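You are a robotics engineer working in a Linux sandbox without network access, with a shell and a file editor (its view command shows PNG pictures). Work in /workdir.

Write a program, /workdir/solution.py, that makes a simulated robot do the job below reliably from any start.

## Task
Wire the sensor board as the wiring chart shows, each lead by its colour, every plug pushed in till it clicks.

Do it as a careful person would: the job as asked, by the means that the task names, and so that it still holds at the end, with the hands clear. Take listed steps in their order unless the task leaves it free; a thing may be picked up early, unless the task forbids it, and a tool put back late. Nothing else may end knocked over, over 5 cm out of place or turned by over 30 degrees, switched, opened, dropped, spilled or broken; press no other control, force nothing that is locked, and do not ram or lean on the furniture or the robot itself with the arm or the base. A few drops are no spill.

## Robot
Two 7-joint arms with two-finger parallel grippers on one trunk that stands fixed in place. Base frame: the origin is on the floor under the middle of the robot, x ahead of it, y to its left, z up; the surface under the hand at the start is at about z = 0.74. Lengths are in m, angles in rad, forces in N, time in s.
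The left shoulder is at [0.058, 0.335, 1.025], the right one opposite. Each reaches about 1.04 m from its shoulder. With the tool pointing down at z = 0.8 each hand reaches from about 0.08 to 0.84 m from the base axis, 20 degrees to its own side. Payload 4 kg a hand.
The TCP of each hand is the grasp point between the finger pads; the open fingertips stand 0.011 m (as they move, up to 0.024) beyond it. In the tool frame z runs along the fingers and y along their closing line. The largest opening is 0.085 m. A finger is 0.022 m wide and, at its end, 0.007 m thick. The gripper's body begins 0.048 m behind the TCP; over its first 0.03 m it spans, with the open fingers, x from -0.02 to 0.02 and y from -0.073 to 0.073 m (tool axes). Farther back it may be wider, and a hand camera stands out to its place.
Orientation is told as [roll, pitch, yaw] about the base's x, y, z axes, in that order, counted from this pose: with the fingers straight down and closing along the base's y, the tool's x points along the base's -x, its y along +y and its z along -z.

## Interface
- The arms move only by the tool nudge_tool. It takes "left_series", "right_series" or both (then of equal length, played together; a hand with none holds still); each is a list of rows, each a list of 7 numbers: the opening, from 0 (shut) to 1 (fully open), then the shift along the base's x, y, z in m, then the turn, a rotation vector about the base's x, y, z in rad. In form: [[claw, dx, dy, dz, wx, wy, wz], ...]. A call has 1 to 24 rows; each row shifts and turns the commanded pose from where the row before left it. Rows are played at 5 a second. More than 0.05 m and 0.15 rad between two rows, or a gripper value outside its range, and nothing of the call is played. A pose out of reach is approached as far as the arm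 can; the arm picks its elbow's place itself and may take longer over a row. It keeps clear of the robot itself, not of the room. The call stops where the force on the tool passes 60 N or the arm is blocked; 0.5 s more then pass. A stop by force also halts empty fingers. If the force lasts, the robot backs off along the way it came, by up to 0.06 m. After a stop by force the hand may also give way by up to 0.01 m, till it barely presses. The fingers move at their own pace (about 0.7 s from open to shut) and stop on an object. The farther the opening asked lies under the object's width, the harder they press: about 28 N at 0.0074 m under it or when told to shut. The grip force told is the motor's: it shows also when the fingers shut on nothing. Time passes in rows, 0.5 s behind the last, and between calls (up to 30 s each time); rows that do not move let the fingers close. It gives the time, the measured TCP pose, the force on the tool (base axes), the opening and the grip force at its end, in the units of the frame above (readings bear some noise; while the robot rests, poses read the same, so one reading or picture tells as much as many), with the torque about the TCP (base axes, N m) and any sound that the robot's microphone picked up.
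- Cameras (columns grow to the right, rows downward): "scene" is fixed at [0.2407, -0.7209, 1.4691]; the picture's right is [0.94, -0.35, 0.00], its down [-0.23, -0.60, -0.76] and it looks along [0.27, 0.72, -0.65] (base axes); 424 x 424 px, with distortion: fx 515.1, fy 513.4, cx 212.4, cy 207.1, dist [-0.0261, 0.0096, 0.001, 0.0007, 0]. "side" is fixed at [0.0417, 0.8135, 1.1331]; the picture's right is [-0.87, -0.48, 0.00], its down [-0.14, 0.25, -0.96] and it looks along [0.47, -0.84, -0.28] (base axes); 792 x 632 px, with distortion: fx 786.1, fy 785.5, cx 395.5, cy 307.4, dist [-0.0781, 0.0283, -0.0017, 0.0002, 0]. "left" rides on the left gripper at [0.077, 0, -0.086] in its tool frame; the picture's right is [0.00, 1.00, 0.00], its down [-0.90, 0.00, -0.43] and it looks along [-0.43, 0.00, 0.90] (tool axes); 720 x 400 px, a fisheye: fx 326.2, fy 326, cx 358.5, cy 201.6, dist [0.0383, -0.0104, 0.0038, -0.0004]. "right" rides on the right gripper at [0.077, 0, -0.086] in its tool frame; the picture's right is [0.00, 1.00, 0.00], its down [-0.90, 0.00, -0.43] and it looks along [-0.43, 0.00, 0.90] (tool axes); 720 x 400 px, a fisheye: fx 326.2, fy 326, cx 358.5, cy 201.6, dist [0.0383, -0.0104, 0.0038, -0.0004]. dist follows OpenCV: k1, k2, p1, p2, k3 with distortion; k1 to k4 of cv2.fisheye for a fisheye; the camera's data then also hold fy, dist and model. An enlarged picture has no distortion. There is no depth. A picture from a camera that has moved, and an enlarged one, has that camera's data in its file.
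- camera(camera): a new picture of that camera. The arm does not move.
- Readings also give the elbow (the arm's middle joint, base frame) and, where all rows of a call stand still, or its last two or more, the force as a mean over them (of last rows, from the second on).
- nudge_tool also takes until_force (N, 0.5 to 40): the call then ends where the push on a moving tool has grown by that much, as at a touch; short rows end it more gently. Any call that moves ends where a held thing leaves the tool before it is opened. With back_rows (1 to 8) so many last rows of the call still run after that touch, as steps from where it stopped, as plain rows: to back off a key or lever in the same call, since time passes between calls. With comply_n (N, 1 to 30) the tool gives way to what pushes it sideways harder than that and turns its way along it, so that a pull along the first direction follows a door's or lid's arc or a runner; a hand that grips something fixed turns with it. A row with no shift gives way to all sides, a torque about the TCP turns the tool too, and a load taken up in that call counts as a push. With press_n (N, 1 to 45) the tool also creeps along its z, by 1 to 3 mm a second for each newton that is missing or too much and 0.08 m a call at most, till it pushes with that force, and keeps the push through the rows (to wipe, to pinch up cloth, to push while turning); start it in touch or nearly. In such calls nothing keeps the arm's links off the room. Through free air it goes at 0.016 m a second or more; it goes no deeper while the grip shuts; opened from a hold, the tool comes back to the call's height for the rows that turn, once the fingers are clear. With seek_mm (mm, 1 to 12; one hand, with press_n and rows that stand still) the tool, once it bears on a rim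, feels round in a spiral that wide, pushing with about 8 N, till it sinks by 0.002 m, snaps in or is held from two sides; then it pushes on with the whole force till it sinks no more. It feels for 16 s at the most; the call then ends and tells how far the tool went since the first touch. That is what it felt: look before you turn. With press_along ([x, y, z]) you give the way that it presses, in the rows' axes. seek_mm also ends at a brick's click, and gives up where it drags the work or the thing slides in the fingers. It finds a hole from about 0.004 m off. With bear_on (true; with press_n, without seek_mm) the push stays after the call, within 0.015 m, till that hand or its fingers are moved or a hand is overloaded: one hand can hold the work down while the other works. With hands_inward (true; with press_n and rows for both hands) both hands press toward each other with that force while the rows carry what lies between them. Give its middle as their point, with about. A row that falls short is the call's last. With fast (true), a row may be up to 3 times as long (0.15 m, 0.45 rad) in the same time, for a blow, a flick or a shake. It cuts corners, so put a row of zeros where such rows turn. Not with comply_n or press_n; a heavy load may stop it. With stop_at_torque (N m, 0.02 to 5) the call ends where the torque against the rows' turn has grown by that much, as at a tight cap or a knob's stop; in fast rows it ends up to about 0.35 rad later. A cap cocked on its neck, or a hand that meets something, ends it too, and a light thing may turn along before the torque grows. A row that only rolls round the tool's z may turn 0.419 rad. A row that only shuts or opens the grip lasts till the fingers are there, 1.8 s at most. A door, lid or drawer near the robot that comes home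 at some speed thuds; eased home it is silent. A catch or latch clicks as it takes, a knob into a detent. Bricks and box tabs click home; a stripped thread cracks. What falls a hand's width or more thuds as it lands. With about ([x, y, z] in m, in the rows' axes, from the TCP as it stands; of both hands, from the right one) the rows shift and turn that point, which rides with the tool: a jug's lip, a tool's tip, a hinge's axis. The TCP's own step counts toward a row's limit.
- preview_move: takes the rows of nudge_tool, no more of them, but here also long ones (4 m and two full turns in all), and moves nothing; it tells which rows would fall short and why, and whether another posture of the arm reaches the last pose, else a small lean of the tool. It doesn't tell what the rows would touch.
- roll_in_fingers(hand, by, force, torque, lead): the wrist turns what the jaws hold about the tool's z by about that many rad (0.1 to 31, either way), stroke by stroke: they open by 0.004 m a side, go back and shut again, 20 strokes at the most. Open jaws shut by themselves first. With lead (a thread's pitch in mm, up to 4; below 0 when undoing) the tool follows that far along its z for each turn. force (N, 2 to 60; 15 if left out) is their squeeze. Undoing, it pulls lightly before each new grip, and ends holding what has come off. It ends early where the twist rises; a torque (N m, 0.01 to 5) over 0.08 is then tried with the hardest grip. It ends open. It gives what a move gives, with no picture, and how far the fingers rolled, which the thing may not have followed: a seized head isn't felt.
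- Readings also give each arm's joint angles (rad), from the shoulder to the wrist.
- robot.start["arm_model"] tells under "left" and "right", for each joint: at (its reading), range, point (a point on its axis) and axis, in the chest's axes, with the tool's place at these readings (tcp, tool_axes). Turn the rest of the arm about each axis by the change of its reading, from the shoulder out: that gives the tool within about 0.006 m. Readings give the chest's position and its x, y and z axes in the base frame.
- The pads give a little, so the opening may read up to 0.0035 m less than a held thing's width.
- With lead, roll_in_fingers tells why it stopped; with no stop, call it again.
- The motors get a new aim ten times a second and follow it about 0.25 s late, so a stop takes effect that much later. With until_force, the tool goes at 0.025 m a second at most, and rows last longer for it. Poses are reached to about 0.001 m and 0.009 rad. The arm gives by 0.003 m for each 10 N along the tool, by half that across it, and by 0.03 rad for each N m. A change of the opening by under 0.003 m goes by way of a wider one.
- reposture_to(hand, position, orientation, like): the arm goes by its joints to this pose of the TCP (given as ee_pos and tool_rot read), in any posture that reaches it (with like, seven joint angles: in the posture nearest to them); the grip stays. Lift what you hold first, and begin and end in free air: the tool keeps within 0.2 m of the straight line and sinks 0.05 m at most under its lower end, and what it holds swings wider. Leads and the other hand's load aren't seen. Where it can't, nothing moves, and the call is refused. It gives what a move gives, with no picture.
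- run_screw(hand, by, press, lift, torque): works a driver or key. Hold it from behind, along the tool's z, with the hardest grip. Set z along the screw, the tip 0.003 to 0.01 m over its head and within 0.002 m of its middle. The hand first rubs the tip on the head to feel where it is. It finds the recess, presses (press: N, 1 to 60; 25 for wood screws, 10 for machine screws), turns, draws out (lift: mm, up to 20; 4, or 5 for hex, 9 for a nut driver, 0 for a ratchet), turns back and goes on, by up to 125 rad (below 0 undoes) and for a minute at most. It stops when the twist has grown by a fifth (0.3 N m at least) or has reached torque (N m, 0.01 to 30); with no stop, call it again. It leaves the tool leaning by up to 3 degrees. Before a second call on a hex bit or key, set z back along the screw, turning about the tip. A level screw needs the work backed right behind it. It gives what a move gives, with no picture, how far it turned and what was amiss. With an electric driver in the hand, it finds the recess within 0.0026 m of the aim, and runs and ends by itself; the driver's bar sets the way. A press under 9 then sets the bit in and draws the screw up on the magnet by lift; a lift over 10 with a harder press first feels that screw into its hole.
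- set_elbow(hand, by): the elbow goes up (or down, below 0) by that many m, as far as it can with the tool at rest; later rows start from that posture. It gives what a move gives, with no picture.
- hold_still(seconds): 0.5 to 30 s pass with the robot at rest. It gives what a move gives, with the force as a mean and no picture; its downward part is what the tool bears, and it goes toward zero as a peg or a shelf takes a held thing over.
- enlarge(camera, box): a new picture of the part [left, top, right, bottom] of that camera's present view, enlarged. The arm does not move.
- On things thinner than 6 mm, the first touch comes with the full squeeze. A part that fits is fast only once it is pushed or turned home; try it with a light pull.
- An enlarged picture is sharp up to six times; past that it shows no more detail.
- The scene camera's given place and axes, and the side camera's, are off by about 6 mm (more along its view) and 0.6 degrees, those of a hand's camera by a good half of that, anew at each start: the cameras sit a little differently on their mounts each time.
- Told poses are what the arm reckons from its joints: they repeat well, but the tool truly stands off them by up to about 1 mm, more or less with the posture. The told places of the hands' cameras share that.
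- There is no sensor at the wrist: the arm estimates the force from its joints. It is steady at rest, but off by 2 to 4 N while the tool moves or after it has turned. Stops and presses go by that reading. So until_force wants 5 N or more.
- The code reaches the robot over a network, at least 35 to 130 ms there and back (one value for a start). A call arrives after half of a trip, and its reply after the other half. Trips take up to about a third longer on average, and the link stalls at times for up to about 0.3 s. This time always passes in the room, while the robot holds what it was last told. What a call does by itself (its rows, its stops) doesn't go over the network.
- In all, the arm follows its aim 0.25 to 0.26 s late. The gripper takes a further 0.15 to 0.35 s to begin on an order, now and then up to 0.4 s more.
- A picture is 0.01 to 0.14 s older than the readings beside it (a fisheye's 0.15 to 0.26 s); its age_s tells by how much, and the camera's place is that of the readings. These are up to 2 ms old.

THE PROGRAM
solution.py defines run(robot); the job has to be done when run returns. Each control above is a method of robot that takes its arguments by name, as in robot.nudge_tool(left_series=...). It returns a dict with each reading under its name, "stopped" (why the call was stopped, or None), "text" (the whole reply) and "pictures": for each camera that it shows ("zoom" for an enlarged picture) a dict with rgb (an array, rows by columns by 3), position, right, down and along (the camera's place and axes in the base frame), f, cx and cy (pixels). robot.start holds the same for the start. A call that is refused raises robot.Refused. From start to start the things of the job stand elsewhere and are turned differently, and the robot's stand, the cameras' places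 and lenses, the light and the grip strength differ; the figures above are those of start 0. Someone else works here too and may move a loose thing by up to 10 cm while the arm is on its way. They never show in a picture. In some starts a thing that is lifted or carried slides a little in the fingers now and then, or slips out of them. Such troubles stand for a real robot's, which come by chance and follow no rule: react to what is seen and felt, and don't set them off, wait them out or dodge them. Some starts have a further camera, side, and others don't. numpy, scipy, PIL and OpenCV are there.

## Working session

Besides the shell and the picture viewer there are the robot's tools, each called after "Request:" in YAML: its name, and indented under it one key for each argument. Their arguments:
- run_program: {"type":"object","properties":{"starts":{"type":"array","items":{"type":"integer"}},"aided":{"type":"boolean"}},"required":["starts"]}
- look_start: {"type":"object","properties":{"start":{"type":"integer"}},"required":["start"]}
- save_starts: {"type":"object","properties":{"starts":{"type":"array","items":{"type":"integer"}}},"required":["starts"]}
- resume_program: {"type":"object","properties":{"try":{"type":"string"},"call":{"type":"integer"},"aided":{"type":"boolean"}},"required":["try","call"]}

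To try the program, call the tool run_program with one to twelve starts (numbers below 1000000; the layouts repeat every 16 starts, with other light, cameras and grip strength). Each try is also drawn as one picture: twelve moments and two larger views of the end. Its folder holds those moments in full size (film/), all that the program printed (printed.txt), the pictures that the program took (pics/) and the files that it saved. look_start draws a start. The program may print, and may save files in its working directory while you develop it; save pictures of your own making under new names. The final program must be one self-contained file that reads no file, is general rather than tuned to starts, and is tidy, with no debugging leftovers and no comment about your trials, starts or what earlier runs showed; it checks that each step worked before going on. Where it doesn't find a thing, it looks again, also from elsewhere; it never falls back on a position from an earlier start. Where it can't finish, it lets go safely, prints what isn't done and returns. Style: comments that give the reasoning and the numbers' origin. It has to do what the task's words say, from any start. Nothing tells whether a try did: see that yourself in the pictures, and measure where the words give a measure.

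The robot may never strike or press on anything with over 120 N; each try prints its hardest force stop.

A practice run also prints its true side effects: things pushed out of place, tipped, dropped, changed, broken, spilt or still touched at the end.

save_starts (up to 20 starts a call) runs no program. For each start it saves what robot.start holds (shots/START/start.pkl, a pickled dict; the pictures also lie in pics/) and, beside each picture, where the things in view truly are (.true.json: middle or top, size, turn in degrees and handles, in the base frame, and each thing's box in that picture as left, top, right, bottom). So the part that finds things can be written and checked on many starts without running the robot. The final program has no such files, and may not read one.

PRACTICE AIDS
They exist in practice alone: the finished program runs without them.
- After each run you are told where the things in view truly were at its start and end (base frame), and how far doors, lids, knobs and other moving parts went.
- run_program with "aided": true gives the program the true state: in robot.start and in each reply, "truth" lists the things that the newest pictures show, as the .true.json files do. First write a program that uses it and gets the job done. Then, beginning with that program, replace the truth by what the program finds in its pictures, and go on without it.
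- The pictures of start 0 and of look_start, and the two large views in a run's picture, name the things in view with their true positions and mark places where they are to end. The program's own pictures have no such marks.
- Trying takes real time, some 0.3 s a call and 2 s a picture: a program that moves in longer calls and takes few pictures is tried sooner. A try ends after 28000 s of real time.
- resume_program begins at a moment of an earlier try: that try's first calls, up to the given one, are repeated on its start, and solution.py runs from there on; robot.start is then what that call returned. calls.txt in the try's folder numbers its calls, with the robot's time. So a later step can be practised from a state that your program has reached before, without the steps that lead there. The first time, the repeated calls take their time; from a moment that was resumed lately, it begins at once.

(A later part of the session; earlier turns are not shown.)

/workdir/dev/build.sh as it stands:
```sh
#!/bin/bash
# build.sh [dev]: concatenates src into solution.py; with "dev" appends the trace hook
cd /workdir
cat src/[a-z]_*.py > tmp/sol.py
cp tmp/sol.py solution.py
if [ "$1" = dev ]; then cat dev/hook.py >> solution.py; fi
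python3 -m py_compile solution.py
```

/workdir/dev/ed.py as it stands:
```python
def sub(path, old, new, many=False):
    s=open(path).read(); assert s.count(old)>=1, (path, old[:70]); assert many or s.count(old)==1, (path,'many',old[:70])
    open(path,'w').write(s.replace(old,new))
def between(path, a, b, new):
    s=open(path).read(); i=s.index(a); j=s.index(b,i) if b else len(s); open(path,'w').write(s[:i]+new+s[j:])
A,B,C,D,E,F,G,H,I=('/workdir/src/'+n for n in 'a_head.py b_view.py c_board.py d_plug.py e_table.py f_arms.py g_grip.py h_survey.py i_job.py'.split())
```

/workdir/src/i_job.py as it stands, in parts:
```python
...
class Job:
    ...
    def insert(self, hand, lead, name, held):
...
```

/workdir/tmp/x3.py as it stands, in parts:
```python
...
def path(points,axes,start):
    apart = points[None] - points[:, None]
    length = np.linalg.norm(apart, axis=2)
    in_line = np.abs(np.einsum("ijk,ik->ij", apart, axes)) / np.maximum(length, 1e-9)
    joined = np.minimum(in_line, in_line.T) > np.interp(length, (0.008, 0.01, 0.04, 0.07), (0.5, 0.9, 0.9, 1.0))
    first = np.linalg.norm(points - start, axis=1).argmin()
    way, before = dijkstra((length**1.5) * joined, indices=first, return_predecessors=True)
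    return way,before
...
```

```bash
cd /workdir && cat src/e_table.py
```

```text
# ---------------------------------------------------------------- the table

# Gaps between fingertips and table: just clear of it, and just clear of a cable on it.
LOW_GAP, HIGH_GAP = 0.0012, 2 * CABLE_RADIUS + 0.0005


def cable_points(view, colour, area):
    """Points some 4 mm apart on the middle line of one lead in the rectified
    area (1 mm a pixel), and the line's direction at each."""
    sigma = 2.5
    mask = view.sample(view.mask(colour), area)
    rr, rc, cc = (sigma ** 2 * ndimage.gaussian_filter(mask, sigma, order=o) for o in ((2, 0), (1, 1), (0, 2)))
    # The curvature across a well seen cable is 0.48; a quarter of that will do.
    ridge = (np.hypot(2 * rc, cc - rr) - rr - cc) / 2
    angle = np.arctan2(*(cv2.GaussianBlur(part, (0, 0), 3.0) for part in (2 * rc, cc - rr))) / 2
    rows, columns = np.nonzero(ridge > 0.12)
    pixels, angle = np.c_[columns, rows], angle[rows, columns]
    across = np.c_[-np.sin(angle), np.cos(angle)]
    flanks = np.maximum(sample_pixels(ridge, pixels - across), sample_pixels(ridge, pixels + across))
    crest = np.flatnonzero(ridge[rows, columns] >= flanks)
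    kept = crest[np.unique(pixels[crest] // 4, axis=0, return_index=True)[1]]
    sides = unit([area[0, 1] - area[0, 0], area[1, 0] - area[0, 0]])
    return area[rows[kept], columns[kept]], np.c_[np.cos(angle[kept]), np.sin(angle[kept])] @ sides


def middle_line(points, axes):
    """The cable's middle line with a point to the mm. Where the cable is lost
    from sight, as it is some 8 mm before a lead on top, the line goes on straight."""
    starts, onward = np.vstack([points, points]), np.vstack([axes, -axes])
    lost = np.linalg.norm((starts + 0.007 * onward)[:, None] - points, axis=2).min(1) > 0.005
    return np.vstack([(starts + far * onward)[lost | (far < 0.005)] for far in np.arange(0, 0.015, 0.001)])


def follow(points, axes, start):
    """Along the cable from the point nearest the start: for each point the way
    there, the direction onward, and whether that is sure. A jump that is not in
    line may lead to the strand alongside, so it is made only where nothing else goes on."""
    apart = points[None] - points[:, None]
    length = np.linalg.norm(apart, axis=2)
    in_line = np.abs(np.einsum("ijk,ik->ij", apart, axes)) / np.maximum(length, 1e-9)
    # A straight line bridges a gap, such as that under another lead.
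    joined = np.minimum(in_line, in_line.T) > np.interp(length, (0.008, 0.01, 0.04, 0.07), (0.5, 0.9, 0.9, 1.0))
    first = np.linalg.norm(points - start, axis=1).argmin()
    way, before = dijkstra(length * joined, indices=first, return_predecessors=True)
    sure = np.isfinite(way)
    while not np.isfinite(way).all():
        last = np.where(np.isfinite(way), way, -1).argmax()
        landing = np.where(np.isfinite(way), np.inf, length[last]).argmin()
        joined[last, landing] = joined[landing, last] = True
        way, before = dijkstra(length * joined, indices=first, return_predecessors=True)
    behind = np.where(before[:, None] >= 0, points[before * (before >= 0)], start)
    onward = np.where(np.sum((points - behind) * axes, 1)[:, None] < 0, -axes, axes)
    return way + np.linalg.norm(points[first] - start), onward, sure


def spine(plug):
    return plug.tip - np.arange(0.002, PLUG_LENGTH, 0.004)[:, None] * plug.axis


def boot_end(plug):
    return plug.tip - PLUG_LENGTH * plug.axis


def handle_on(plug, at):
    """The fingertips reach 15 mm at most below a plug that is propped up."""
    point = plug.tip - at * plug.axis
    gap = max(LOW_GAP, point[2] - TABLE_Z - 0.015)
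    return Handle(point, plug.axis, PLUG_RADIUS if at > 0 else NOSE_RADIUS, at, gap)


def opening_for(handle):
    """3.5 mm a side for a plug or its nose, which are measured to 1 mm; 5 mm for a wavy cable."""
    return 0.022 if handle.radius == PLUG_RADIUS else 0.0145


def spare_for(handle):
    """A plug can still be gripped if a finger comes to stand on a cable beside it.
    With a thin handle the squeeze tells, as the table may be met up to 3 mm early."""
    if handle.risk or handle.radius < PLUG_RADIUS:
        return 0.003
    return excess(HIGH_GAP - handle.gap - 0.0015)


def cable_handles_near(view, lead, handle):
    """Handles on the cable within 25 mm of this one and much in line with it, the nearest first."""
    near = [handle._replace(point=point, axis=axis * np.sign(axis @ handle.axis),
                            slack=handle.slack - (point - handle.point) @ handle.axis)
            for point, axis in zip(*cable_points(view, lead.colour, square(handle.point, 0.04)))
            if abs(axis @ handle.axis) > 0.85 and np.linalg.norm(point - handle.point) < 0.025]
    near = [each for each in near if each.slack > PLUG_LENGTH + FINGER_HALF_WIDTH]
    return sorted(near, key=lambda each: np.linalg.norm(each.point - handle.point))


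def on_table(view, points):
    """The table reads about 1 and its shadows 0.6; the floor is far darker."""
    return view.sample(view.light, points) > 0.5


def off_sight_line(view, through, point):
    """How far the camera's line of sight through one point passes from another."""
    return np.linalg.norm(np.cross(point - view.origin, unit(through - view.origin)))


class Table:
    """What a picture from over each half of the table shows of the leads. seated
    gives each lead's sockets that hold a plug; phantoms are (lead, place) where a
    close look has found none."""

    def __init__(self, views, board, seated, phantoms):
        self.views, self.board, self.leads, self.cables = views, board, list(seated), {}
        # From the rail's edge to beyond the table's, and 0.2 m past the rail's ends.
        self.area = sheet(board.point(0.42, 0.65, CABLE_Z), -board.left, board.inward, 1.3, 0.405, 0.001)
        self.plugs = {lead: self._loose_plugs(lead, sockets, [place for each, place in phantoms if each is lead])
                      for lead, sockets in seated.items()}

    def _aside(self, view, points):
        return np.abs(self.board.leftward(points) - self.board.leftward(view.origin))

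    def view_of(self, point):
        return min(self.views, key=lambda view: self._aside(view, point))

    def _sightings(self, view, lead, sockets):
        # Beyond 50 degrees to the side a plug is too distorted to tell.
        columns = self._aside(view, self.area[0]) < 1.2 * (view.origin[2] - TABLE_Z)
        for plug in find_plugs(view, lead.colour, self.area[:, columns]):
            # A seated plug's body shows as one, and so may its boot before the block's face.
            seated = any(off_sight_line(view, body_of(plug), socket - out * self.board.inward) < 0.015
                         for socket in sockets for out in (0.025, 0.045))
            # One that hangs over the edge has the floor round it.
            if not seated and on_table(view, square(body_of(plug), 0.025)).mean() > 0.4:
                yield plug

    def _loose_plugs(self, lead, sockets, phantoms):
        """Crossings of a cable score up to 0.76, half covered plugs from 0.64; a wrong
        one only costs a close look. What stands in the air shifts between the two
        views, so agreement counts."""
        missing = len(lead.sockets) - len(sockets)
        sightings = [list(self._sightings(view, lead, sockets)) if missing else [] for view in self.views]
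        rated = []
        for view, plugs, others in zip(self.views, sightings, sightings[::-1]):
            for plug in plugs:
                agreed = any(np.linalg.norm(plug.tip - p.tip) < 0.012 and plug.axis @ p.axis > 0.9 for p in others)
                doubted = any(np.linalg.norm(body_of(plug) - place) < 0.015 for place in phantoms)
                score = plug.score + 0.15 * agreed - 0.2 * doubted
                if score > 0.66:
                    rated.append((score - 0.3 * self._aside(view, plug.tip), plug))
        kept = []
        for _, plug in sorted(rated, key=lambda pair: -pair[0]):
            if all(np.linalg.norm(body_of(plug) - body_of(p)) > 0.012 for p in kept):
                kept.append(plug)
        return kept[:missing]

    def revise(self, lead, plug):
        """A closely measured plug takes the place of its sightings. One that is
        propped up shows elsewhere in each view, and may have been counted twice."""
        others = [each for each in self.plugs[lead]
                  if min(off_sight_line(view, body_of(each), body_of(plug)) for view in self.views) > 0.009]
        self.plugs[lead] = [plug] + others

    def _plug_beside(self, handle):
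        axes, outer = frame(heading(yaw_of(handle.axis))), opening_for(handle) / 2 + FINGER_THICKNESS
        for plug in (p for plugs in self.plugs.values() for p in plugs):
            if handle.slack < PLUG_LENGTH and np.linalg.norm(spine(plug) - handle.point, axis=1).min() < 0.01:
                continue
            along, aside, _ = np.abs((spine(plug)[:-3] - handle.point) @ axes.T).T
            if handle.radius == NOSE_RADIUS:
                # A finger fits between two noses, so only collar and body count.
                beside = (along[3:] < FINGER_HALF_WIDTH + 0.002) & (aside[3:] < outer + PLUG_RADIUS)
            else:
                # Up at another plug's height the finger is some 3 mm thicker.
                beside = (along < FINGER_HALF_WIDTH + PLUG_RADIUS) & (aside < outer + 0.003 + PLUG_RADIUS)
            if beside.any():
                return True
        return False

    def access(self, lead, handle, close=None):
        """The handle with its gap and risk, judged by the close view if there is
        one. The fingers may stop over cables that lie beside a plug. But one that
        passes over it may be caught between the pads, and its own plug be pulled out."""
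        if self._plug_beside(handle):
            return handle._replace(risk=np.inf)
        views = [close] if close else self.views
        distance = min(np.linalg.norm(handle.point - view.origin) for view in views)
        others = [each for each in self.leads if each is not lead]
        # Up close a cable shows its full colour, and the block's glow on the table does not.
        least = 0.99 if close else 0.5

        def taken(leads, points):
            """How many more of these points, 1 mm apart, show colour than grain and blur explain."""
            shown = np.zeros(len(points), bool)
            for each in leads:
                shown |= np.all([view.sample(view.mask(each.colour), points, 1.0) > least for view in views], 0)
            return excess(shown.sum() - 40 * distance)

        def patch(along, aside, height):
            local = grid(np.arange(*along, 0.001), np.arange(*aside, 0.001))
            return handle.point + local @ frame(handle.axis)[:2] + height * UP

        def own(along, aside):
            """The lead's own colour counts only where the handle itself cannot be what is seen."""
            points = patch(along, aside, floor)
            beside = [unit(np.cross(points - view.origin, handle.axis)) @ (handle.point - view.origin)
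                      for view in views]
            return taken([lead], points[np.abs(beside).min(0) > max(handle.radius, 0.004) + 0.0015 + 0.005 * distance])

        floor, outer = CABLE_Z - handle.point[2], opening_for(handle) / 2 + FINGER_THICKNESS + 0.001
        pads, across = (-FINGER_HALF_WIDTH - 0.001, FINGER_HALF_WIDTH + 0.001), (-outer, outer)
        if handle.radius < PLUG_RADIUS:
            # Cables hang from the sockets or arch up, and the fingers would press them down.
            heights = np.arange(0, 0.045, 0.008)
            clutter = own(pads, across) + max(taken(others, patch(pads, across, height)) for height in heights)
        else:
            # A cable on the plug shows on its top and also round it; what the steel
            # collar mirrors does not. Collar and nose are 22 mm long, and have no colour.
            tip, back = handle.slack, pads[0] - 0.004
            halo = np.vstack([patch((back, tip), (0.0105, 0.013), 0.0), patch((back, tip), (-0.0125, -0.01), 0.0),
                              patch((tip + 0.002, tip + 0.006), (-0.011, 0.012), 0.0)])
            clutter = min(own((back - 0.01, tip), (-outer, 0)), own((back - 0.01, tip), (0, outer)))
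            for each in self.leads:
                begin = tip - 0.017 + 0.01 * distance if each is lead else back
                top = patch((begin, tip - 0.003), (-0.003, 0.004), 0.004)
                clutter += taken([each], top) * (taken([each], halo) > 0)
            if own(pads, across) or taken(others, patch(pads, across, floor)):
                handle = handle._replace(gap=max(handle.gap, HIGH_GAP))
        # A cable right across the fingers' place covers about 130 points.
        return handle._replace(risk=(clutter > 0) + clutter / 130)

    @cached_property
    def _room(self):
        area = self.area[::2, ::2]
        free = [on_table(view, area) & (view.sample(view.saturation, area) < 0.25) for view in self.views]
        nearer = self._aside(self.views[0], area) < self._aside(self.views[1], area)
        return 0.002 * ndimage.distance_transform_edt(np.where(nearer, *free))

    def room(self, points):
        """How far these points are from any lead and from the table's edge."""
        pixels = (points - self.area[0, 0]) @ np.array([-self.board.left, self.board.inward]).T / 0.002
        return sample_pixels(self._room, pixels)

    def _cable(self, lead, view):
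        """As cable_points, without those on the lead's loose plugs."""
        if (lead, view) not in self.cables:
            points, axes = cable_points(view, lead.colour, self.area)
            for plug in self.plugs[lead]:
                clear = np.linalg.norm(points[:, None] - spine(plug), axis=2).min(1) > 0.012
                points, axes = points[clear], axes[clear]
            self.cables[lead, view] = points, axes
        return self.cables[lead, view]

    def outermost(self, lead):
        """How far before the board the cable reaches."""
        return self.board.front(self._cable(lead, self.view_of(self._middle(lead)))[0]).max(initial=0.0)

    def _covered(self, view, lead, line, other):
        """Which points of the lead's middle line have the other lead on them. There the
        colour is all the other's; beside it, blur takes it 0.6 of the way at most."""
        ours, theirs = (self._cable(each, view)[0] for each in (lead, other))
        if len(theirs) < 5:
            return np.zeros(len(line), bool)
        own, step = (np.median(view.colours(points), 0) for points in (ours, theirs))
        step -= own
        near = np.linalg.norm(line[:, None] - theirs, axis=2).min(1) < 0.008
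        return near & ((view.colours(line) - own) @ step > 0.7 * step @ step)

    def lie(self, lead, plug):
        """Where the cable behind this plug folds back, the leads that lie on it up to
        there, and those that lie on the rest."""
        view = self.view_of(body_of(plug) - 0.1 * plug.axis)
        points, axes = self._cable(lead, view)
        if len(points) < 5:
            return boot_end(plug), set(), set()
        way = follow(points, axes, boot_end(plug))[0]
        fold = np.where(way < LONGEST_CABLE / 2, np.linalg.norm(points - plug.tip, axis=1), 0).argmax()
        line = middle_line(points, axes)
        along = way[np.linalg.norm(line[:, None] - points, axis=2).argmin(1)]
        covered = {each: self._covered(view, lead, line, each) for each in self.leads if each is not lead}
        parts = along < way[fold], (along >= way[fold]) & (along < LONGEST_CABLE)
        return points[fold], *({each for each in covered if covered[each][part].any()} for part in parts)

    def handles(self, lead, plug, anchor):
        """Where to take hold to move this plug, and where its tip is. A plug that
        is not seen (None) is taken to lie on beyond the cable's far end."""
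        middle = body_of(plug) if plug else self._middle(lead)
        view = self.view_of(middle)
        points, axes = self._cable(lead, view)
        handles = [handle_on(plug, at) for at in (0.033, 0.025, 0.017, 0.04)] if plug else []
        if handles and self._plug_beside(handles[0]):
            # The pads take 8 mm of the 11 mm nose.
            handles.append(handle_on(plug, -0.003))
        if len(points) < 5:
            return handles, middle
        seated_end = None if anchor is None else view.on_plane(view.project(anchor), CABLE_Z * UP, UP)
        if plug:
            way, onward, followed = follow(points, axes, boot_end(plug))
            slack, toward, end = way + PLUG_LENGTH, -onward, plug.tip
        else:
            known = [boot_end(each) for each in self.plugs[lead]]
            start = seated_end if anchor is not None else (known + [points[self.board.front(points).argmin()]])[0]
            way, toward, followed = follow(points, axes, start)
            slack = max(CABLE_LENGTH, way[followed].max()) - way + PLUG_LENGTH
            last = np.where(slack > 0, way, 0).argmax()
            end = points[last] + slack[last] * toward[last]
            inside = self.board.front(points) < TABLE_DEPTH - 0.005
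            if inside.any() and not inside[np.where(followed, way, 0).argmax()]:
                # A tail that hangs over the edge slides back unless all of it is drawn up.
                end = points[np.where(inside & followed, way, 0).argmax()]
                slack = LONGEST_CABLE - way + PLUG_LENGTH
        # The pads stay behind the boot, and on the table.
        good = (slack > PLUG_LENGTH + FINGER_HALF_WIDTH) & (self.board.front(points) > 0.03)
        good &= np.array([on_table(view, square(point, 0.015)).mean() > 0.7 for point in points], bool)
        if plug and anchor is not None:
            # If the ways from both ends fall 80 mm short of a cable, the plug is a false
            # sighting, and a move by this handle would pull at the seated one.
            tether, _, sure = follow(points, axes, seated_end)
            good &= ~sure | (way + tether > CABLE_LENGTH - 0.08)
        # In the fold the fingers would come down on the cable.
        near = np.linalg.norm(points[:, None] - points, axis=2) < FINGER_HALF_WIDTH
        good &= ~np.any(near & (np.abs(axes @ axes.T) < 0.85), 1)
        # A stretch that is in the air shows elsewhere in the other view.
        lying = np.all([each.sample(cv2.dilate(each.mask(lead.colour), disc(5)), points, 1.0) > 0.2
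                        for each in self.views], 0)
        risk = 2.0 - followed - lying
        handles += [Handle(points[i], toward[i], CABLE_RADIUS, slack[i], 0.0, risk[i]) for i in np.flatnonzero(good)]
        return handles, end

    def _middle(self, lead):
        weight = sum(view.sample(view.mask(lead.colour), self.area[::3, ::3]) for view in self.views) + 1e-9
        return np.average(self.area[::3, ::3].reshape(-1, 3), 0, weight.ravel())
```

```bash
cd /workdir && cat > tmp/e13b.py <<'EOF'
import sys; sys.path.insert(0,'dev')
from ed import *
sub(E,'''            # If the ways from both ends fall 80 mm short of a cable, the plug is a false
            # sighting, and a move by this handle would pull at the seated one.
''','''            # If the ways from both ends fall 80 mm short of a cable, the strands are mixed up at
            # a crossing or the plug is a false sighting: a move might pull at the seated plug.
''')
EOF
python3 tmp/e13b.py && dev/build.sh dev && python3 tmp/lint.py; grep -n '.\{121,\}' src/*.py; cp -r src old/src_v13; cat src/i_job.py
```

```text
unused def run


# ---------------------------------------------------------------- the job

# Ten plugs need ten steps; the rest is for clearing the way and for setbacks.
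MOST_STEPS = 80
# If this many of the best poses are out of reach, the others will be too.
MOST_PREVIEWS = 12
# A plugged cable lies in a loop that reaches this far from the board.
LOOP_DEPTH = 0.27
# A latch takes at about 13 N, and the force reading may be off by 8 N. The arm
# gives under that push, so it aims this far beyond the plug's seat.
PUSH, OVERTRAVEL = 22.0, 0.017
# A latch lets go at 12 N; a loose lead that is dragged needs far less than this.
TUG = 8.0
# Held this high by one plug, the longest lead hangs clear of the table, and the shortest rests on it.
HOIST, TOUCHDOWN = 0.71, 0.58
# At full height the hand gets this far from its shoulder, seen from above.
HOIST_REACH = 0.68
# Camera places for the overview, as (before the board, to the hand's side). From
# 0.41 m up each shows half the table from its front edge to the rail.
LOOKOUTS = ((0.32, 0.16), (0.28, 0.24), (0.3, 0.15))


# A hoisted lead is lifted over foot and comes down at landing. One that others
# lay on (covered) may catch in their loops.
Flight = namedtuple("Flight", "foot landing covered")
# For a plugged socket: the hand that did it, its roll, and the socket's place as that arm reckons it.
Seat = namedtuple("Seat", "hand roll point")


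def beyond_hoist(hand, points):
    return excess(np.linalg.norm((points - mirrored(SHOULDER, hand))[..., :2], axis=-1) - HOIST_REACH)


class Job:
    """Looks over the table, does the most fitting step, and looks again. A step
    either plugs one plug in or shifts one to where it can be gripped."""

    def __init__(self, arms, survey):
        self.arms, self.board, self.leads, self.sockets = arms, survey.board, survey.leads, survey.sockets
        self.table = None
        # The Seat of each socket that holds its plug.
        self.plugged = {}
        # Since leads were last moved: 1 for each failed try to push a plug home, 2 for a good one.
        self.pressed = Counter()
        self.holding = {}
        # As (lead, place): where a step was begun in vain, and where no plug was after all.
        self.balked, self.phantoms = [], []
        # Steps since a lead's last plug went in, and setbacks in a row.
        self.detours = Counter()
        self.setbacks = 0
        self.relaid = Counter()

    def open_sockets(self):
        return [name for name in self.sockets if name not in self.plugged]

    def free_sockets(self, lead):
        return [name for name in lead.sockets if name not in self.plugged]

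    def seated(self, lead=None):
        return [self.sockets[name] for name in self.plugged if lead is None or name in lead.sockets]

    def seated_plug(self, socket):
        return Plug(socket + SEATED_DEPTH * self.board.inward, self.board.inward, 1.0)

    def anchor(self, lead):
        """Where the cable leaves the lead's seated plug, if it has one."""
        return next((boot_end(self.seated_plug(socket)) for socket in self.seated(lead)), None)

    # ---- looking

    def look_over(self):
        """After a setback the table is seen from elsewhere."""
        arms, board, views = self.arms, self.board, []
        front, aside = LOOKOUTS[self.setbacks % len(LOOKOUTS)]
        for hand in sorted(HANDS, key=lambda h: SIDE[h] * board.leftward(arms.pose(h)[0])):
            arms.flip(hand)
            place = board.point(front, aside * SIDE[hand], TABLE_Z + 0.41)
            arms.move(hand, camera_pose(place, tool_rot(board.yaw)), opening=MAX_OPENING, settle=True)
            views.append(arms.look(hand))
        self.table = Table(views, board, {lead: self.seated(lead) for lead in self.leads}, self.phantoms)

    def check_seated(self):
        """Look closely at the block and at each side's devices, and forget the plugs that have come out."""
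        arms, board = self.arms, self.board
        for left in (DEVICES_AT, 0.0, -DEVICES_AT):
            near = [(lead, name) for lead in self.leads for name in lead.sockets if name in self.plugged
                    and abs(board.leftward(self.sockets[name]) - left) <= DEVICES_AT / 2]
            hand = HANDS[int(board.point(0, left, 0)[1] < 0)]
            if near:
                look_at_face(arms, hand, board, left)
            for lead, name in near:
                if not shows_plugged(arms.zoom(hand, self.sockets[name], 150), board, lead, self.sockets[name]):
                    print(f"{lead.name}: has come out of {name}.")
                    del self.plugged[name]

    # ---- choosing; a cost of 1 is about the bother of one more step

    def lead_cost(self, lead):
        """A begun lead is finished first. Then comes the lead most at risk: near the
        board the seated plugs will bar the way to it, and near the table's edge it
        may be pushed off. It waits if its loop would lie on other leads' plugs."""
        board, plugs = self.board, self.table.plugs
        if len(self.free_sockets(lead)) == 1:
            return 0.7 * self.detours[lead] - 8
        right, left = sorted(board.leftward(self.sockets[name]) for name in lead.sockets)
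        covered = sum(excess(LOOP_DEPTH - board.front(plug.tip)) for each in self.leads if each is not lead
                      for plug in plugs[each] if right - 0.04 < board.leftward(body_of(plug)) < left + 0.04)
        fronts = [board.front(body_of(plug)) for plug in plugs[lead]] or [0.2]
        return self.detours[lead] + 30 * min(max(fronts), 2 * (TABLE_DEPTH + 0.02 - max(fronts))) + 9 * covered

    def doubt(self, lead, point):
        return sum(each is lead and np.linalg.norm(place - point) < 0.02 for each, place in self.balked)

    def choices(self, lead):
        """(cost, step) for all that may be done for this lead. A step returns
        False if it proves out of reach before it begins."""
        free = self.free_sockets(lead)
        loose = self.table.plugs[lead]
        # Shifting grows dearer each time, so that a doubtful grip gets its close look in the end.
        shift_cost = 3.0 + 0.4 * self.detours[lead]
        if len(loose) < len(free):
            yield shift_cost + 1, partial(self.shift, lead, None)
        for name in (name for name in lead.sockets if name in self.plugged):
            yield self.relay_cost(lead, name), partial(self.relay, lead, name)
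        landings = {(hand, name): self.landing(hand, lead, name) for hand in HANDS for name in free}
        for plug in loose:
            burden, foot, covered = self.extraction(lead, plug)
            yield burden + shift_cost + 0.5 * self.doubt(lead, body_of(plug)), partial(self.shift, lead, plug)
            way = way_in(self.board, self.seated(), handle_on(plug, GRIPS_AT[0]))
            if way is None:
                continue
            poses, handle = way
            held = into_tool(plug_at(handle), poses[-1])
            crowded = all(self.table.access(lead, handle_on(plug, at)).risk for at in GRIPS_AT)
            cost = burden + 3 * crowded + 4 * self.doubt(lead, body_of(plug)) + 0.7 * (len(poses) > 1)
            for (hand, name), (bother, landing) in landings.items():
                roll = self.roll_for(hand, held, self.sockets[name])
                home = holding_pose(held, self.sockets[name], self.board.yaw, roll)
                effort = max(strain(hand, poses[0]), strain(hand, poses[-1])) + strain(hand, home) + 2 * abs(roll)
                flight = None
                if foot is not None:
                    bother += beyond_hoist(hand, foot) * (4 + 8 * burden)
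                    flight = Flight(self.within_hoist(hand, foot), landing, covered)
                if effort < 4:
                    nearness = 0.1 * abs(self.sockets[name][1] - SIDE[hand] * SHOULDER[1])
                    yield cost + bother + 0.5 * effort + nearness, partial(self.plug_in, hand, lead, plug, name, flight)

    def extraction(self, lead, plug):
        """The cost of taking a wholly loose lead by this plug, the place over which it is
        then hoisted (none if it stays low), and whether it is covered. The cable keeps
        its fold, which is a hook: hoisted from under a loose lead, it may fling that
        off the table. So the plug's strand should lie on top and be peeled back to
        over the fold; the other strand then slides out lengthwise."""
        if len(self.free_sockets(lead)) < 2:
            return 0.0, None, False
        fold, on_strand, on_rest = self.table.lie(lead, plug)
        unplugged = {each for each in self.leads if not self.seated(each)}
        if on_strand & unplugged or on_strand and on_rest & unplugged:
            return 8.0, None, True
        # Peeled back over a plugged lead, the strand would wind round it.
        foot = body_of(plug) if on_strand else fold
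        board = self.board
        foot = board.point(np.clip(board.front(foot), 0.13, 0.19), np.clip(board.leftward(foot), -0.48, 0.48), TABLE_Z)
        return 0.5 * bool(on_strand) + 2.5 * bool(on_rest & unplugged), foot, bool((on_strand | on_rest) - unplugged)

    def within_hoist(self, hand, foot):
        return foot - beyond_hoist(hand, foot) * self.board.left * np.sign(foot[1] - SIDE[hand] * SHOULDER[1])

    def relay_cost(self, lead, name):
        """Laying a lead anew comes before shifting if its loose plug is not seen, else after
        some three steps in vain; and much later if a loose lead lies on it."""
        _, on_strand, on_rest = self.table.lie(lead, self.seated_plug(self.sockets[name]))
        under_loose = any(not self.seated(each) for each in on_strand | on_rest)
        return 3.7 + bool(self.table.plugs[lead]) + 3 * under_loose + 2 * self.relaid[lead]

    def awkwardness(self, tips, axes, sockets):
        """The cost of plugs lying so, if one of these sockets is to have them. The
        fingers want 30 mm round a plug, and the hand 100 mm to the board."""
        board = self.board
        points = tips - np.array([0.005, BODY_AT, PLUG_LENGTH])[:, None, None] * axes
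        cost = 40 * excess(0.03 - self.table.room(points)).sum(0)
        cost += 15 * (excess(0.1 - board.front(points)) + excess(board.front(points) - 0.26)).sum(0)
        able = [hand for hand in HANDS for socket in sockets
                if strain_at(hand, socket + 0.32 * UP - 0.09 * board.inward, board.yaw) < 1] or HANDS
        wrists = points[1] + 0.32 * UP - 0.06 * axes
        return cost + np.min([strain_at(hand, wrists, np.arctan2(axes[:, 1], axes[:, 0])) for hand in able], 0)

    def landing(self, hand, lead, name):
        """Where the lead's other plug is set down on the way to this socket, and
        what that costs; nowhere if it is seated already."""
        rest = [self.sockets[each] for each in self.free_sockets(lead) if each != name]
        if not rest:
            return 0.0, None
        board, socket = self.board, self.sockets[name]
        # The spots keep a swing's width from the board and from the table's edges.
        spots = np.array([board.point(*place, LYING_Z) for place in grid((0.13, 0.16), np.arange(-0.46, 0.47, 0.02))])
        away = (spots - socket) * [1, 1, 0]
        # From 0.5 m off the cable comes to lie nearly straight; nearer it would coil.
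        cost = 7 * np.abs(np.linalg.norm(away, axis=1) - 0.5) + 0.2 * self.awkwardness(spots, unit(away), rest)
        cost += 3 * np.linalg.norm(spots - rest[0], axis=1)
        cost += 15 * beyond_hoist(hand, spots)
        for plug in (plug for each in self.leads if each is not lead for plug in self.table.plugs[each]):
            cost += 8 * excess(0.12 - np.linalg.norm(spots - 0.06 * unit(away) - body_of(plug), axis=1))
        return cost.min() - 0.7, spots[cost.argmin()]

    def roll_for(self, hand, held, socket):
        """The plug is round, so the hand may lean about it toward its own
        shoulder; this brings far sockets within comfortable reach."""
        for roll in np.arange(0, 0.41, 0.1) * -SIDE[hand]:
            if strain(hand, holding_pose(held, socket, self.board.yaw, roll)) < 0.5:
                break
        return roll

    # ---- taking hold

    def hover(self, hand, lead, pose, handle):
        """From 55 mm over the grip the camera sees where the fingers will land.
        Things may have been moved since the overview, so only this picture is trusted."""
        self.balked.append((lead, handle.point))
        self.arms.move(hand, raised(pose, 0.14), raised(pose, 0.055), opening=HOVER_OPENING, settle=True)
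        return self.arms.zoom(hand, handle.point, 220)

    def measure(self, lead, plug, view):
        measured = fit_lying_plug(view, lead.colour, plug)
        if measured is None:
            self.phantoms.append((lead, body_of(plug)))
            raise Setback(f"no plug of {lead.name} is plainly there")
        self.table.revise(lead, measured)
        return measured

    def clearest(self, lead, handles, view, patience):
        """The first of the handles that the fingers can take most freely. Once
        that many steps (patience) have not helped, more is risked with each."""
        judged = [self.table.access(lead, each, view) for each in handles]
        best = min(judged, key=lambda each: (each.risk, each.gap), default=None)
        if best is None or best.risk > 0.7 * excess(self.detours[lead] - patience):
            raise Setback(f"{lead.name} has no room for the fingers there")
        return best

    def descend(self, hand, pose, opening, spare=0.0, up=UP):
        """Ending 2.5 mm short, or that much (spare) more, does no harm."""
        arms = self.arms
        arms.grip(hand, opening)
        arms.move(hand, (pose[0] + 0.022 * up, pose[1]), step=0.015)
        stopped = arms.feel(hand, pose[0] - arms.pose(hand)[0], 12.0, 0.005)
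        short = (arms.pose(hand)[0] - pose[0]) @ up
        if short > 0.0025 + spare:
            raise Setback("the fingers met something on their way down")
        if stopped and spare:
            arms.move(hand, raised(arms.pose(hand), 0.0006))

    def squeeze(self, hand, lead, handle, spare=0.0):
        """Pads give up to 3.5 mm: a plug reads 14 to 15 mm, a cable 1 to 5."""
        self.arms.grip(hand, 0.0)
        width = self.arms.width(hand)
        if not -0.0035 < width - 2 * handle.radius < 0.0012 + spare:
            raise Setback(f"the fingers shut to {1000 * width:.1f} mm on {lead.name}")
        self.holding[hand] = lead

    def drawn_back(self, pose, axis, *distances):
        """The first move with a lead in the fingers. Drawn back, a plug slips out from
        under what lies or hangs over it; lifted at once, it would take that along."""
        for back in distances:
            drawn = pose[0] - back * axis + 0.01 * UP, pose[1]
            if self.board.front(drawn[0]) < 0.32 and clearance(self.board, self.seated(), drawn, CAGE) > 0.005:
                return drawn
        return raised(pose, 0.01)

    def let_go(self, hand):
        """Open by 3 mm a side, which keeps off the next port's plug, and draw back. A
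< truncated lines 274-347 >
...le in mid swing.
                arms.move(hand, *lower, step=0.008)
        arms.move(hand, *onward, step=0.028, turn=0.12, settle=True)
        self.insert(hand, lead, name, held)
        tcp, rot = arms.pose(hand)
        pads = tcp + (SOCKET_Z - tcp[2]) / rot[2, 2] * rot[:, 2]
        self.plugged[name] = Seat(hand, tool_angles(hand, rot)[2], board.point(0, board.leftward(pads), SOCKET_Z))
        self.balked = [(each, place) for each, place in self.balked if each is not lead]
        self.phantoms = [(each, place) for each, place in self.phantoms if each is not lead]
        self.detours[lead] = 0
        print(f"{lead.name}: clicked into {name}.")
        self.let_go(hand)

    def insert(self, hand, lead, name, held):
        arms, board, socket = self.arms, self.board, self.sockets[name]
        aim = socket
        # A socket forgives about 1.7 mm. The nose's height is what one camera tells
        # least well, so after two misses the aim goes higher, then lower.
        for higher in (0.0, 0.0, 0.0014, -0.0014):
            pose = arms.pose(hand)
            guess = out_of_tool(held, pose)
            view = arms.zoom(hand, guess.tip - 0.012 * board.inward, 150)
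            # The plug may have slid or tipped in the fingers, or be gone.
            plug = fit_held_plug(view, lead.colour, guess)
            if arms.width(hand) < 0.011 or plug.score < 0.58 or abs(plug.axis[2]) > 0.3:
                raise Setback(f"the plug of {lead.name} is not squarely in the fingers")
            held = into_tool(plug, pose)
            # Seen in the same picture as the plug, the socket shares the camera's error.
            aim = next((point for point, _ in find_sockets(view, board, socket, 0.005, 0.005)), aim)
            roll = self.roll_for(hand, held, socket)

            def at(front, above=0.0):
                return holding_pose(held, aim - front * board.inward, board.yaw, roll, higher + above)

            if clearance(board, [], at(-SEATED_DEPTH), CAGE, BOARD_STEPS[:2]) < 0.003:
                raise Setback(f"the plug of {lead.name} is held so that the hand would meet the board")
            arms.move(hand, at(0.02, 0.012), at(0.005), step=0.012)
            arms.heard("snap", "click")
            arms.feel(hand, at(-SEATED_DEPTH - OVERTRAVEL)[0] - arms.pose(hand)[0], PUSH)
            if arms.heard("snap", "click"):
                return
            arms.move(hand, at(0.02), at(0.06, 0.015), step=0.012, settle=True)
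        raise Setback(f"the plug of {lead.name} did not click into {name}")

    # ---- going back to a seated plug

    def seated_grip(self, name):
        """Far back on the body, so that the fingers stay off the board, and 3 mm deeper
        than on the table, since a plug that stands out sags; for that the hand leans more."""
        _, roll, point = self.plugged[name]
        rot = tool_rot(self.board.yaw, TILT + 0.03, roll)
        return handle_on(self.seated_plug(point), max(GRIPS_AT)).point - 0.014 * rot[:, 2], rot

    def take_seated(self, name):
        arms, hand, pose = self.arms, self.plugged[name].hand, self.seated_grip(name)
        up = -pose[1][:, 2]
        back = pose[0] + 0.045 * up, pose[1]
        arms.call_up(hand)
        arms.move(hand, raised(back, 0.09), back, opening=NARROW)
        self.descend(hand, pose, NARROW, up=up)
        arms.grip(hand, 0.0)
        if arms.width(hand) < 0.011:
            raise Setback(f"the plug in {name} is not between the fingers")

    def push_home(self, name):
        """Take a plug in its socket again and push till it stops, also from 6 mm out."""
        hand = self.plugged[name].hand
        self.pressed[name] += 1
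        self.take_seated(name)
        if not self.arms.feel(hand, (0.006 + OVERTRAVEL) * self.board.inward, PUSH):
            raise Setback(f"the plug in {name} could not be pushed home")
        self.pressed[name] += 1
        self.let_go(hand)

    def relay(self, lead, name):
        """The loose plug is out of sight or hard to get at, but the seated one is not.
        So that is drawn out, and the lead is hoisted by it and laid down anew."""
        arms, board, socket = self.arms, self.board, self.sockets[name]
        (hand, _, point), grip = self.plugged[name], self.seated_grip(name)
        held, out = into_tool(self.seated_plug(point), grip), (grip[0] - 0.03 * board.inward, grip[1])
        foot = self.within_hoist(hand, board.point(0.16, board.leftward(socket), TABLE_Z))
        flight = Flight(foot, self.landing(hand, lead, name)[1], True)
        legs = self.way_to_socket(hand, held, out, socket, flight)
        self.relaid[lead] += 1
        arms.call_up(hand)
        if not arms.can_reach(hand, raised(grip, 0.14), grip, *chain(*legs)):
            return False
        self.take_seated(name)
        arms.move(hand, out, step=0.005)
        if not arms.heard("pop"):
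            raise Setback(f"the plug in {name} did not come out")
        print(f"{lead.name}: is drawn out of {name}, to be laid anew.")
        del self.plugged[name]
        self.holding[hand] = lead
        self.carry_in(hand, lead, name, out_of_tool(held, arms.pose(hand)), flight)
        return True

    # ---- shifting a plug that is covered, crowded, out of reach or over the edge

    def shift(self, lead, plug):
        arms, board, table = self.arms, self.board, self.table
        handles, end = table.handles(lead, plug, self.anchor(lead))
        options = []
        for handle in handles:
            risk = self.doubt(lead, handle.point) + handle.risk + table.access(lead, handle).risk
            cost = 8 * handle.slack + 2 * risk
            for facing in (1, -1):
                pose = pinch(handle, facing)
                if np.isfinite(cost) and clearance(board, self.seated(), pose, opening_for(handle)) > 0.006:
                    options += [(cost + 0.3 * (facing < 0) + strain(hand, pose), handle, facing, hand)
                                for hand in HANDS if strain(hand, pose) < 2]
        for _, handle, facing, hand in sorted(options, key=lambda option: option[0])[:MOST_PREVIEWS]:
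            pose = pinch(handle, facing)
            arms.call_up(hand)
            if arms.can_reach(hand, raised(pose, 0.14), pose):
                break
        else:
            return False
        view = self.hover(hand, lead, pose, handle)
        if handle.slack < PLUG_LENGTH:
            near = [handle_on(self.measure(lead, plug, view), handle.slack)]
        else:
            near = cable_handles_near(view, lead, handle)
        near = [each for each in near
                if clearance(board, self.seated(), pinch(each, facing), opening_for(each)) > 0.002]
        handle = self.clearest(lead, near, view, 1)
        self.descend(hand, pinch(handle, facing), opening_for(handle), spare_for(handle))
        # Another cable may come along, since the pull on it is watched.
        self.squeeze(hand, lead, handle, 2 * CABLE_RADIUS * bool(handle.risk))
        self.lay_down(hand, lead, handle, end, partial(pinch, facing=facing))
        print(f"{lead.name}: shifted by a hold {1000 * handle.slack:.0f} mm from its tip.")
        return True

    def resting_spots(self, lead, handle, end, lift):
        """Where to lay the handle so that its plug comes to lie in the open, best
        first, each with the highest point of the way there. end is where the plug
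        is, or None if the lead has been moved since the overview."""
        board, steps = self.board, np.arange(-0.26, 0.27, 0.02)
        dragged = handle.slack > STIFF_LENGTH
        moves = grid(steps, steps, [0.0] if dragged else np.arange(-1.5, 1.6, 0.3))
        shifts, yaws = moves * [1, 1, 0], yaw_of(handle.axis) + moves[:, 2]
        spots, facing = handle.point + shifts, np.c_[np.cos(yaws), np.sin(yaws), 0 * yaws]
        cost = 4 * np.linalg.norm(shifts, axis=1) + 0.5 * np.abs(moves[:, 2])
        if dragged:
            # The plug only follows once the cable is taut, straight toward the hand.
            # The last part is laid down on the move, so that it stays straight.
            tails = (end - spots) * [1, 1, 0] + 1e-6
            axes, tops = unit(tails), spots - 0.4 * shifts + lift * UP
            cost += 40 * excess(handle.slack + 0.05 - np.linalg.norm(tails, axis=1))
        else:
            # A cable that is pushed back springs forward again.
            axes, tops = facing, spots + lift * UP
            cost += 3 * excess(-shifts @ handle.axis)
        sockets = [self.sockets[name] for name in self.free_sockets(lead)]
        cost += self.awkwardness(spots + handle.slack * axes, axes, sockets)
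        cost += 40 * excess(0.03 - self.table.room(spots))
        allowed = (board.front(spots) > 0.07) & (board.front(spots) < 0.29) & (np.abs(board.leftward(spots)) < 0.5)
        anchor = self.anchor(lead)
        if anchor is not None:
            # A seated plug pops out at 12 N, so its cable keeps 50 mm of slack.
            reach = max(CABLE_LENGTH + PLUG_LENGTH - handle.slack - 0.05, np.linalg.norm(handle.point - anchor))
            allowed &= np.linalg.norm([spots - anchor, tops - anchor], axis=2).max(0) < reach
        else:
            # A wholly loose lead slides along as it lies, and would fall once its fold hangs over the edge.
            margin = 0.0 if end is None else excess(TABLE_DEPTH - 0.03 - self.table.outermost(lead))
            cost += 100 * excess(-shifts @ board.inward - margin)
        return ((handle._replace(point=spots[i], axis=facing[i]), tops[i]) for i in np.argsort(cost) if allowed[i])

    def lay_down(self, hand, lead, handle, end, pose_for):
        """Carry the handle to a good spot, high enough that its plug clears other leads."""
        arms, board = self.arms, self.board
        # Neither end of the cable is lifted by much more than half its length.
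        lift = np.clip(0.065 + 0.5 * min(handle.slack - PLUG_LENGTH, CABLE_LENGTH - handle.slack), 0.065, 0.17)
        down = pose_for(handle)
        drawn = self.drawn_back(arms.pose(hand), handle.axis, np.clip(handle.slack - 0.01, 0.0, 0.06), 0.025)
        way = [drawn, raised(drawn, 0.055)]
        poses = ((pose_for(spot), top - spot.point) for spot, top in self.resting_spots(lead, handle, end, lift))
        fit = ((pose, rise) for pose, rise in poses
               if strain(hand, pose) < 1.5 and clearance(board, self.seated(), pose, NARROW) > 0.01
               and abs(tool_angles(hand, pose[1])[0] - arms.angles(hand)[0]) < 2)
        for pose, rise in islice(fit, 0, 3 * MOST_PREVIEWS, 3):
            if arms.can_reach(hand, way[-1], (pose[0] + rise, pose[1]), pose):
                way, down = way + [(pose[0] + rise, pose[1])], pose
                break
        # As the arm sets off its force reading jumps, so the first 5 mm are not watched.
        arms.move(hand, (arms.pose(hand)[0] + 0.005 * unit(drawn[0] - arms.pose(hand)[0] + 0.02 * UP), drawn[1]))
        if arms.tow(hand, way + [raised(down, 0.02)], TUG):
            arms.feel(hand, -0.018 * UP, 10.0)
        else:
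            # The cable is caught on another lead. Slacken it by 30 mm and lay it down there.
            print(f"{lead.name}: is caught, and is laid down early.")
            tcp, rot = arms.pose(hand)
            back = (pose_for(handle)[0] - tcp) * [1, 1, 0]
            arms.move(hand, (tcp + back * 0.03 / max(np.linalg.norm(back), 0.03), rot), step=0.015)
            arms.feel(hand, (down[0][2] + 0.002 - tcp[2]) * UP, 10.0, 0.01)
        self.let_go(hand)

    def recover(self):
        """After a setback: lay down what is still held, and lift the hands clear."""
        arms, board = self.arms, self.board
        for hand in HANDS:
            tcp, rot = arms.pose(hand)
            lead = self.holding.pop(hand, None)
            if lead is not None and arms.width(hand) > 0.001 and tcp[2] > TABLE_Z + 0.04:
                tcp = tcp - excess(0.12 - board.front(tcp)) * board.inward
                arms.move(hand, (tcp, rot), step=0.015)
                facing = heading(tool_angles(hand, rot)[0])
                handle = Handle(np.r_[tcp[:2], LYING_Z], facing, PLUG_RADIUS, GRIPS_AT[0], LOW_GAP)
                self.lay_down(hand, lead, handle, None, plug_grip)
            elif tcp[2] < TABLE_Z + 0.2:
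                self.let_go(hand)

    # ---- the whole

    def advance(self):
        """Look over the table and do the cheapest step that is within reach."""
        self.look_over()
        choices = [(self.lead_cost(lead) + cost, lead, step) for lead in self.leads if self.free_sockets(lead)
                   for cost, step in self.choices(lead)]
        for _, lead, step in sorted(choices, key=lambda choice: choice[0]):
            self.detours[lead] += 1
            if step():
                return
            self.detours[lead] -= 1
        raise Setback("no loose plug or cable is seen within reach")

    def finish(self):
        """A tug by a later lead can draw a plug out by a few mm, without a sound and
        too little to be seen for sure. So each is pushed home once more."""
        self.check_seated()
        if not self.open_sockets():
            for name in sorted(self.plugged, key=lambda name: (self.plugged[name].hand, -self.sockets[name][1])):
                if self.pressed[name] < 2:
                    self.push_home(name)
            self.check_seated()
        return not self.open_sockets()

    def wire(self):
        """True once every plug has clicked and is seen in its socket."""
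        for _ in range(MOST_STEPS):
            try:
                if self.setbacks:
                    self.recover()
                # A latch that lets go is heard to pop.
                if self.arms.heard("pop"):
                    self.check_seated()
                if self.open_sockets():
                    self.pressed.clear()
                    self.advance()
                elif self.finish():
                    return True
                self.setbacks = 0
            except (*SETBACKS, self.arms.robot.Refused) as setback:
                print(f"Setback: {setback}.")
                self.setbacks += 1
        return False

    def withdraw(self):
        """Leave nothing in the fingers, and both hands well clear of the work."""
        for action in (self.recover, *(partial(self.arms.park, hand) for hand in HANDS)):
            try:
                action()
            except (*SETBACKS, self.arms.robot.Refused) as trouble:
                print(f"While withdrawing: {trouble}.")


def run(robot):
    arms = Arms(robot)
    survey = Survey(arms)
    try:
        survey.make()
    except (GiveUp, *SETBACKS, robot.Refused) as trouble:
        print(f"Nothing is wired: {trouble}.")
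        return
    job = Job(arms, survey)
    done = job.wire()
    job.withdraw()
    if done:
        print("All leads are plugged in.")
    else:
        print("Not done: " + ", ".join(job.open_sockets() or ["the last check of the plugs"]) + ".")
```

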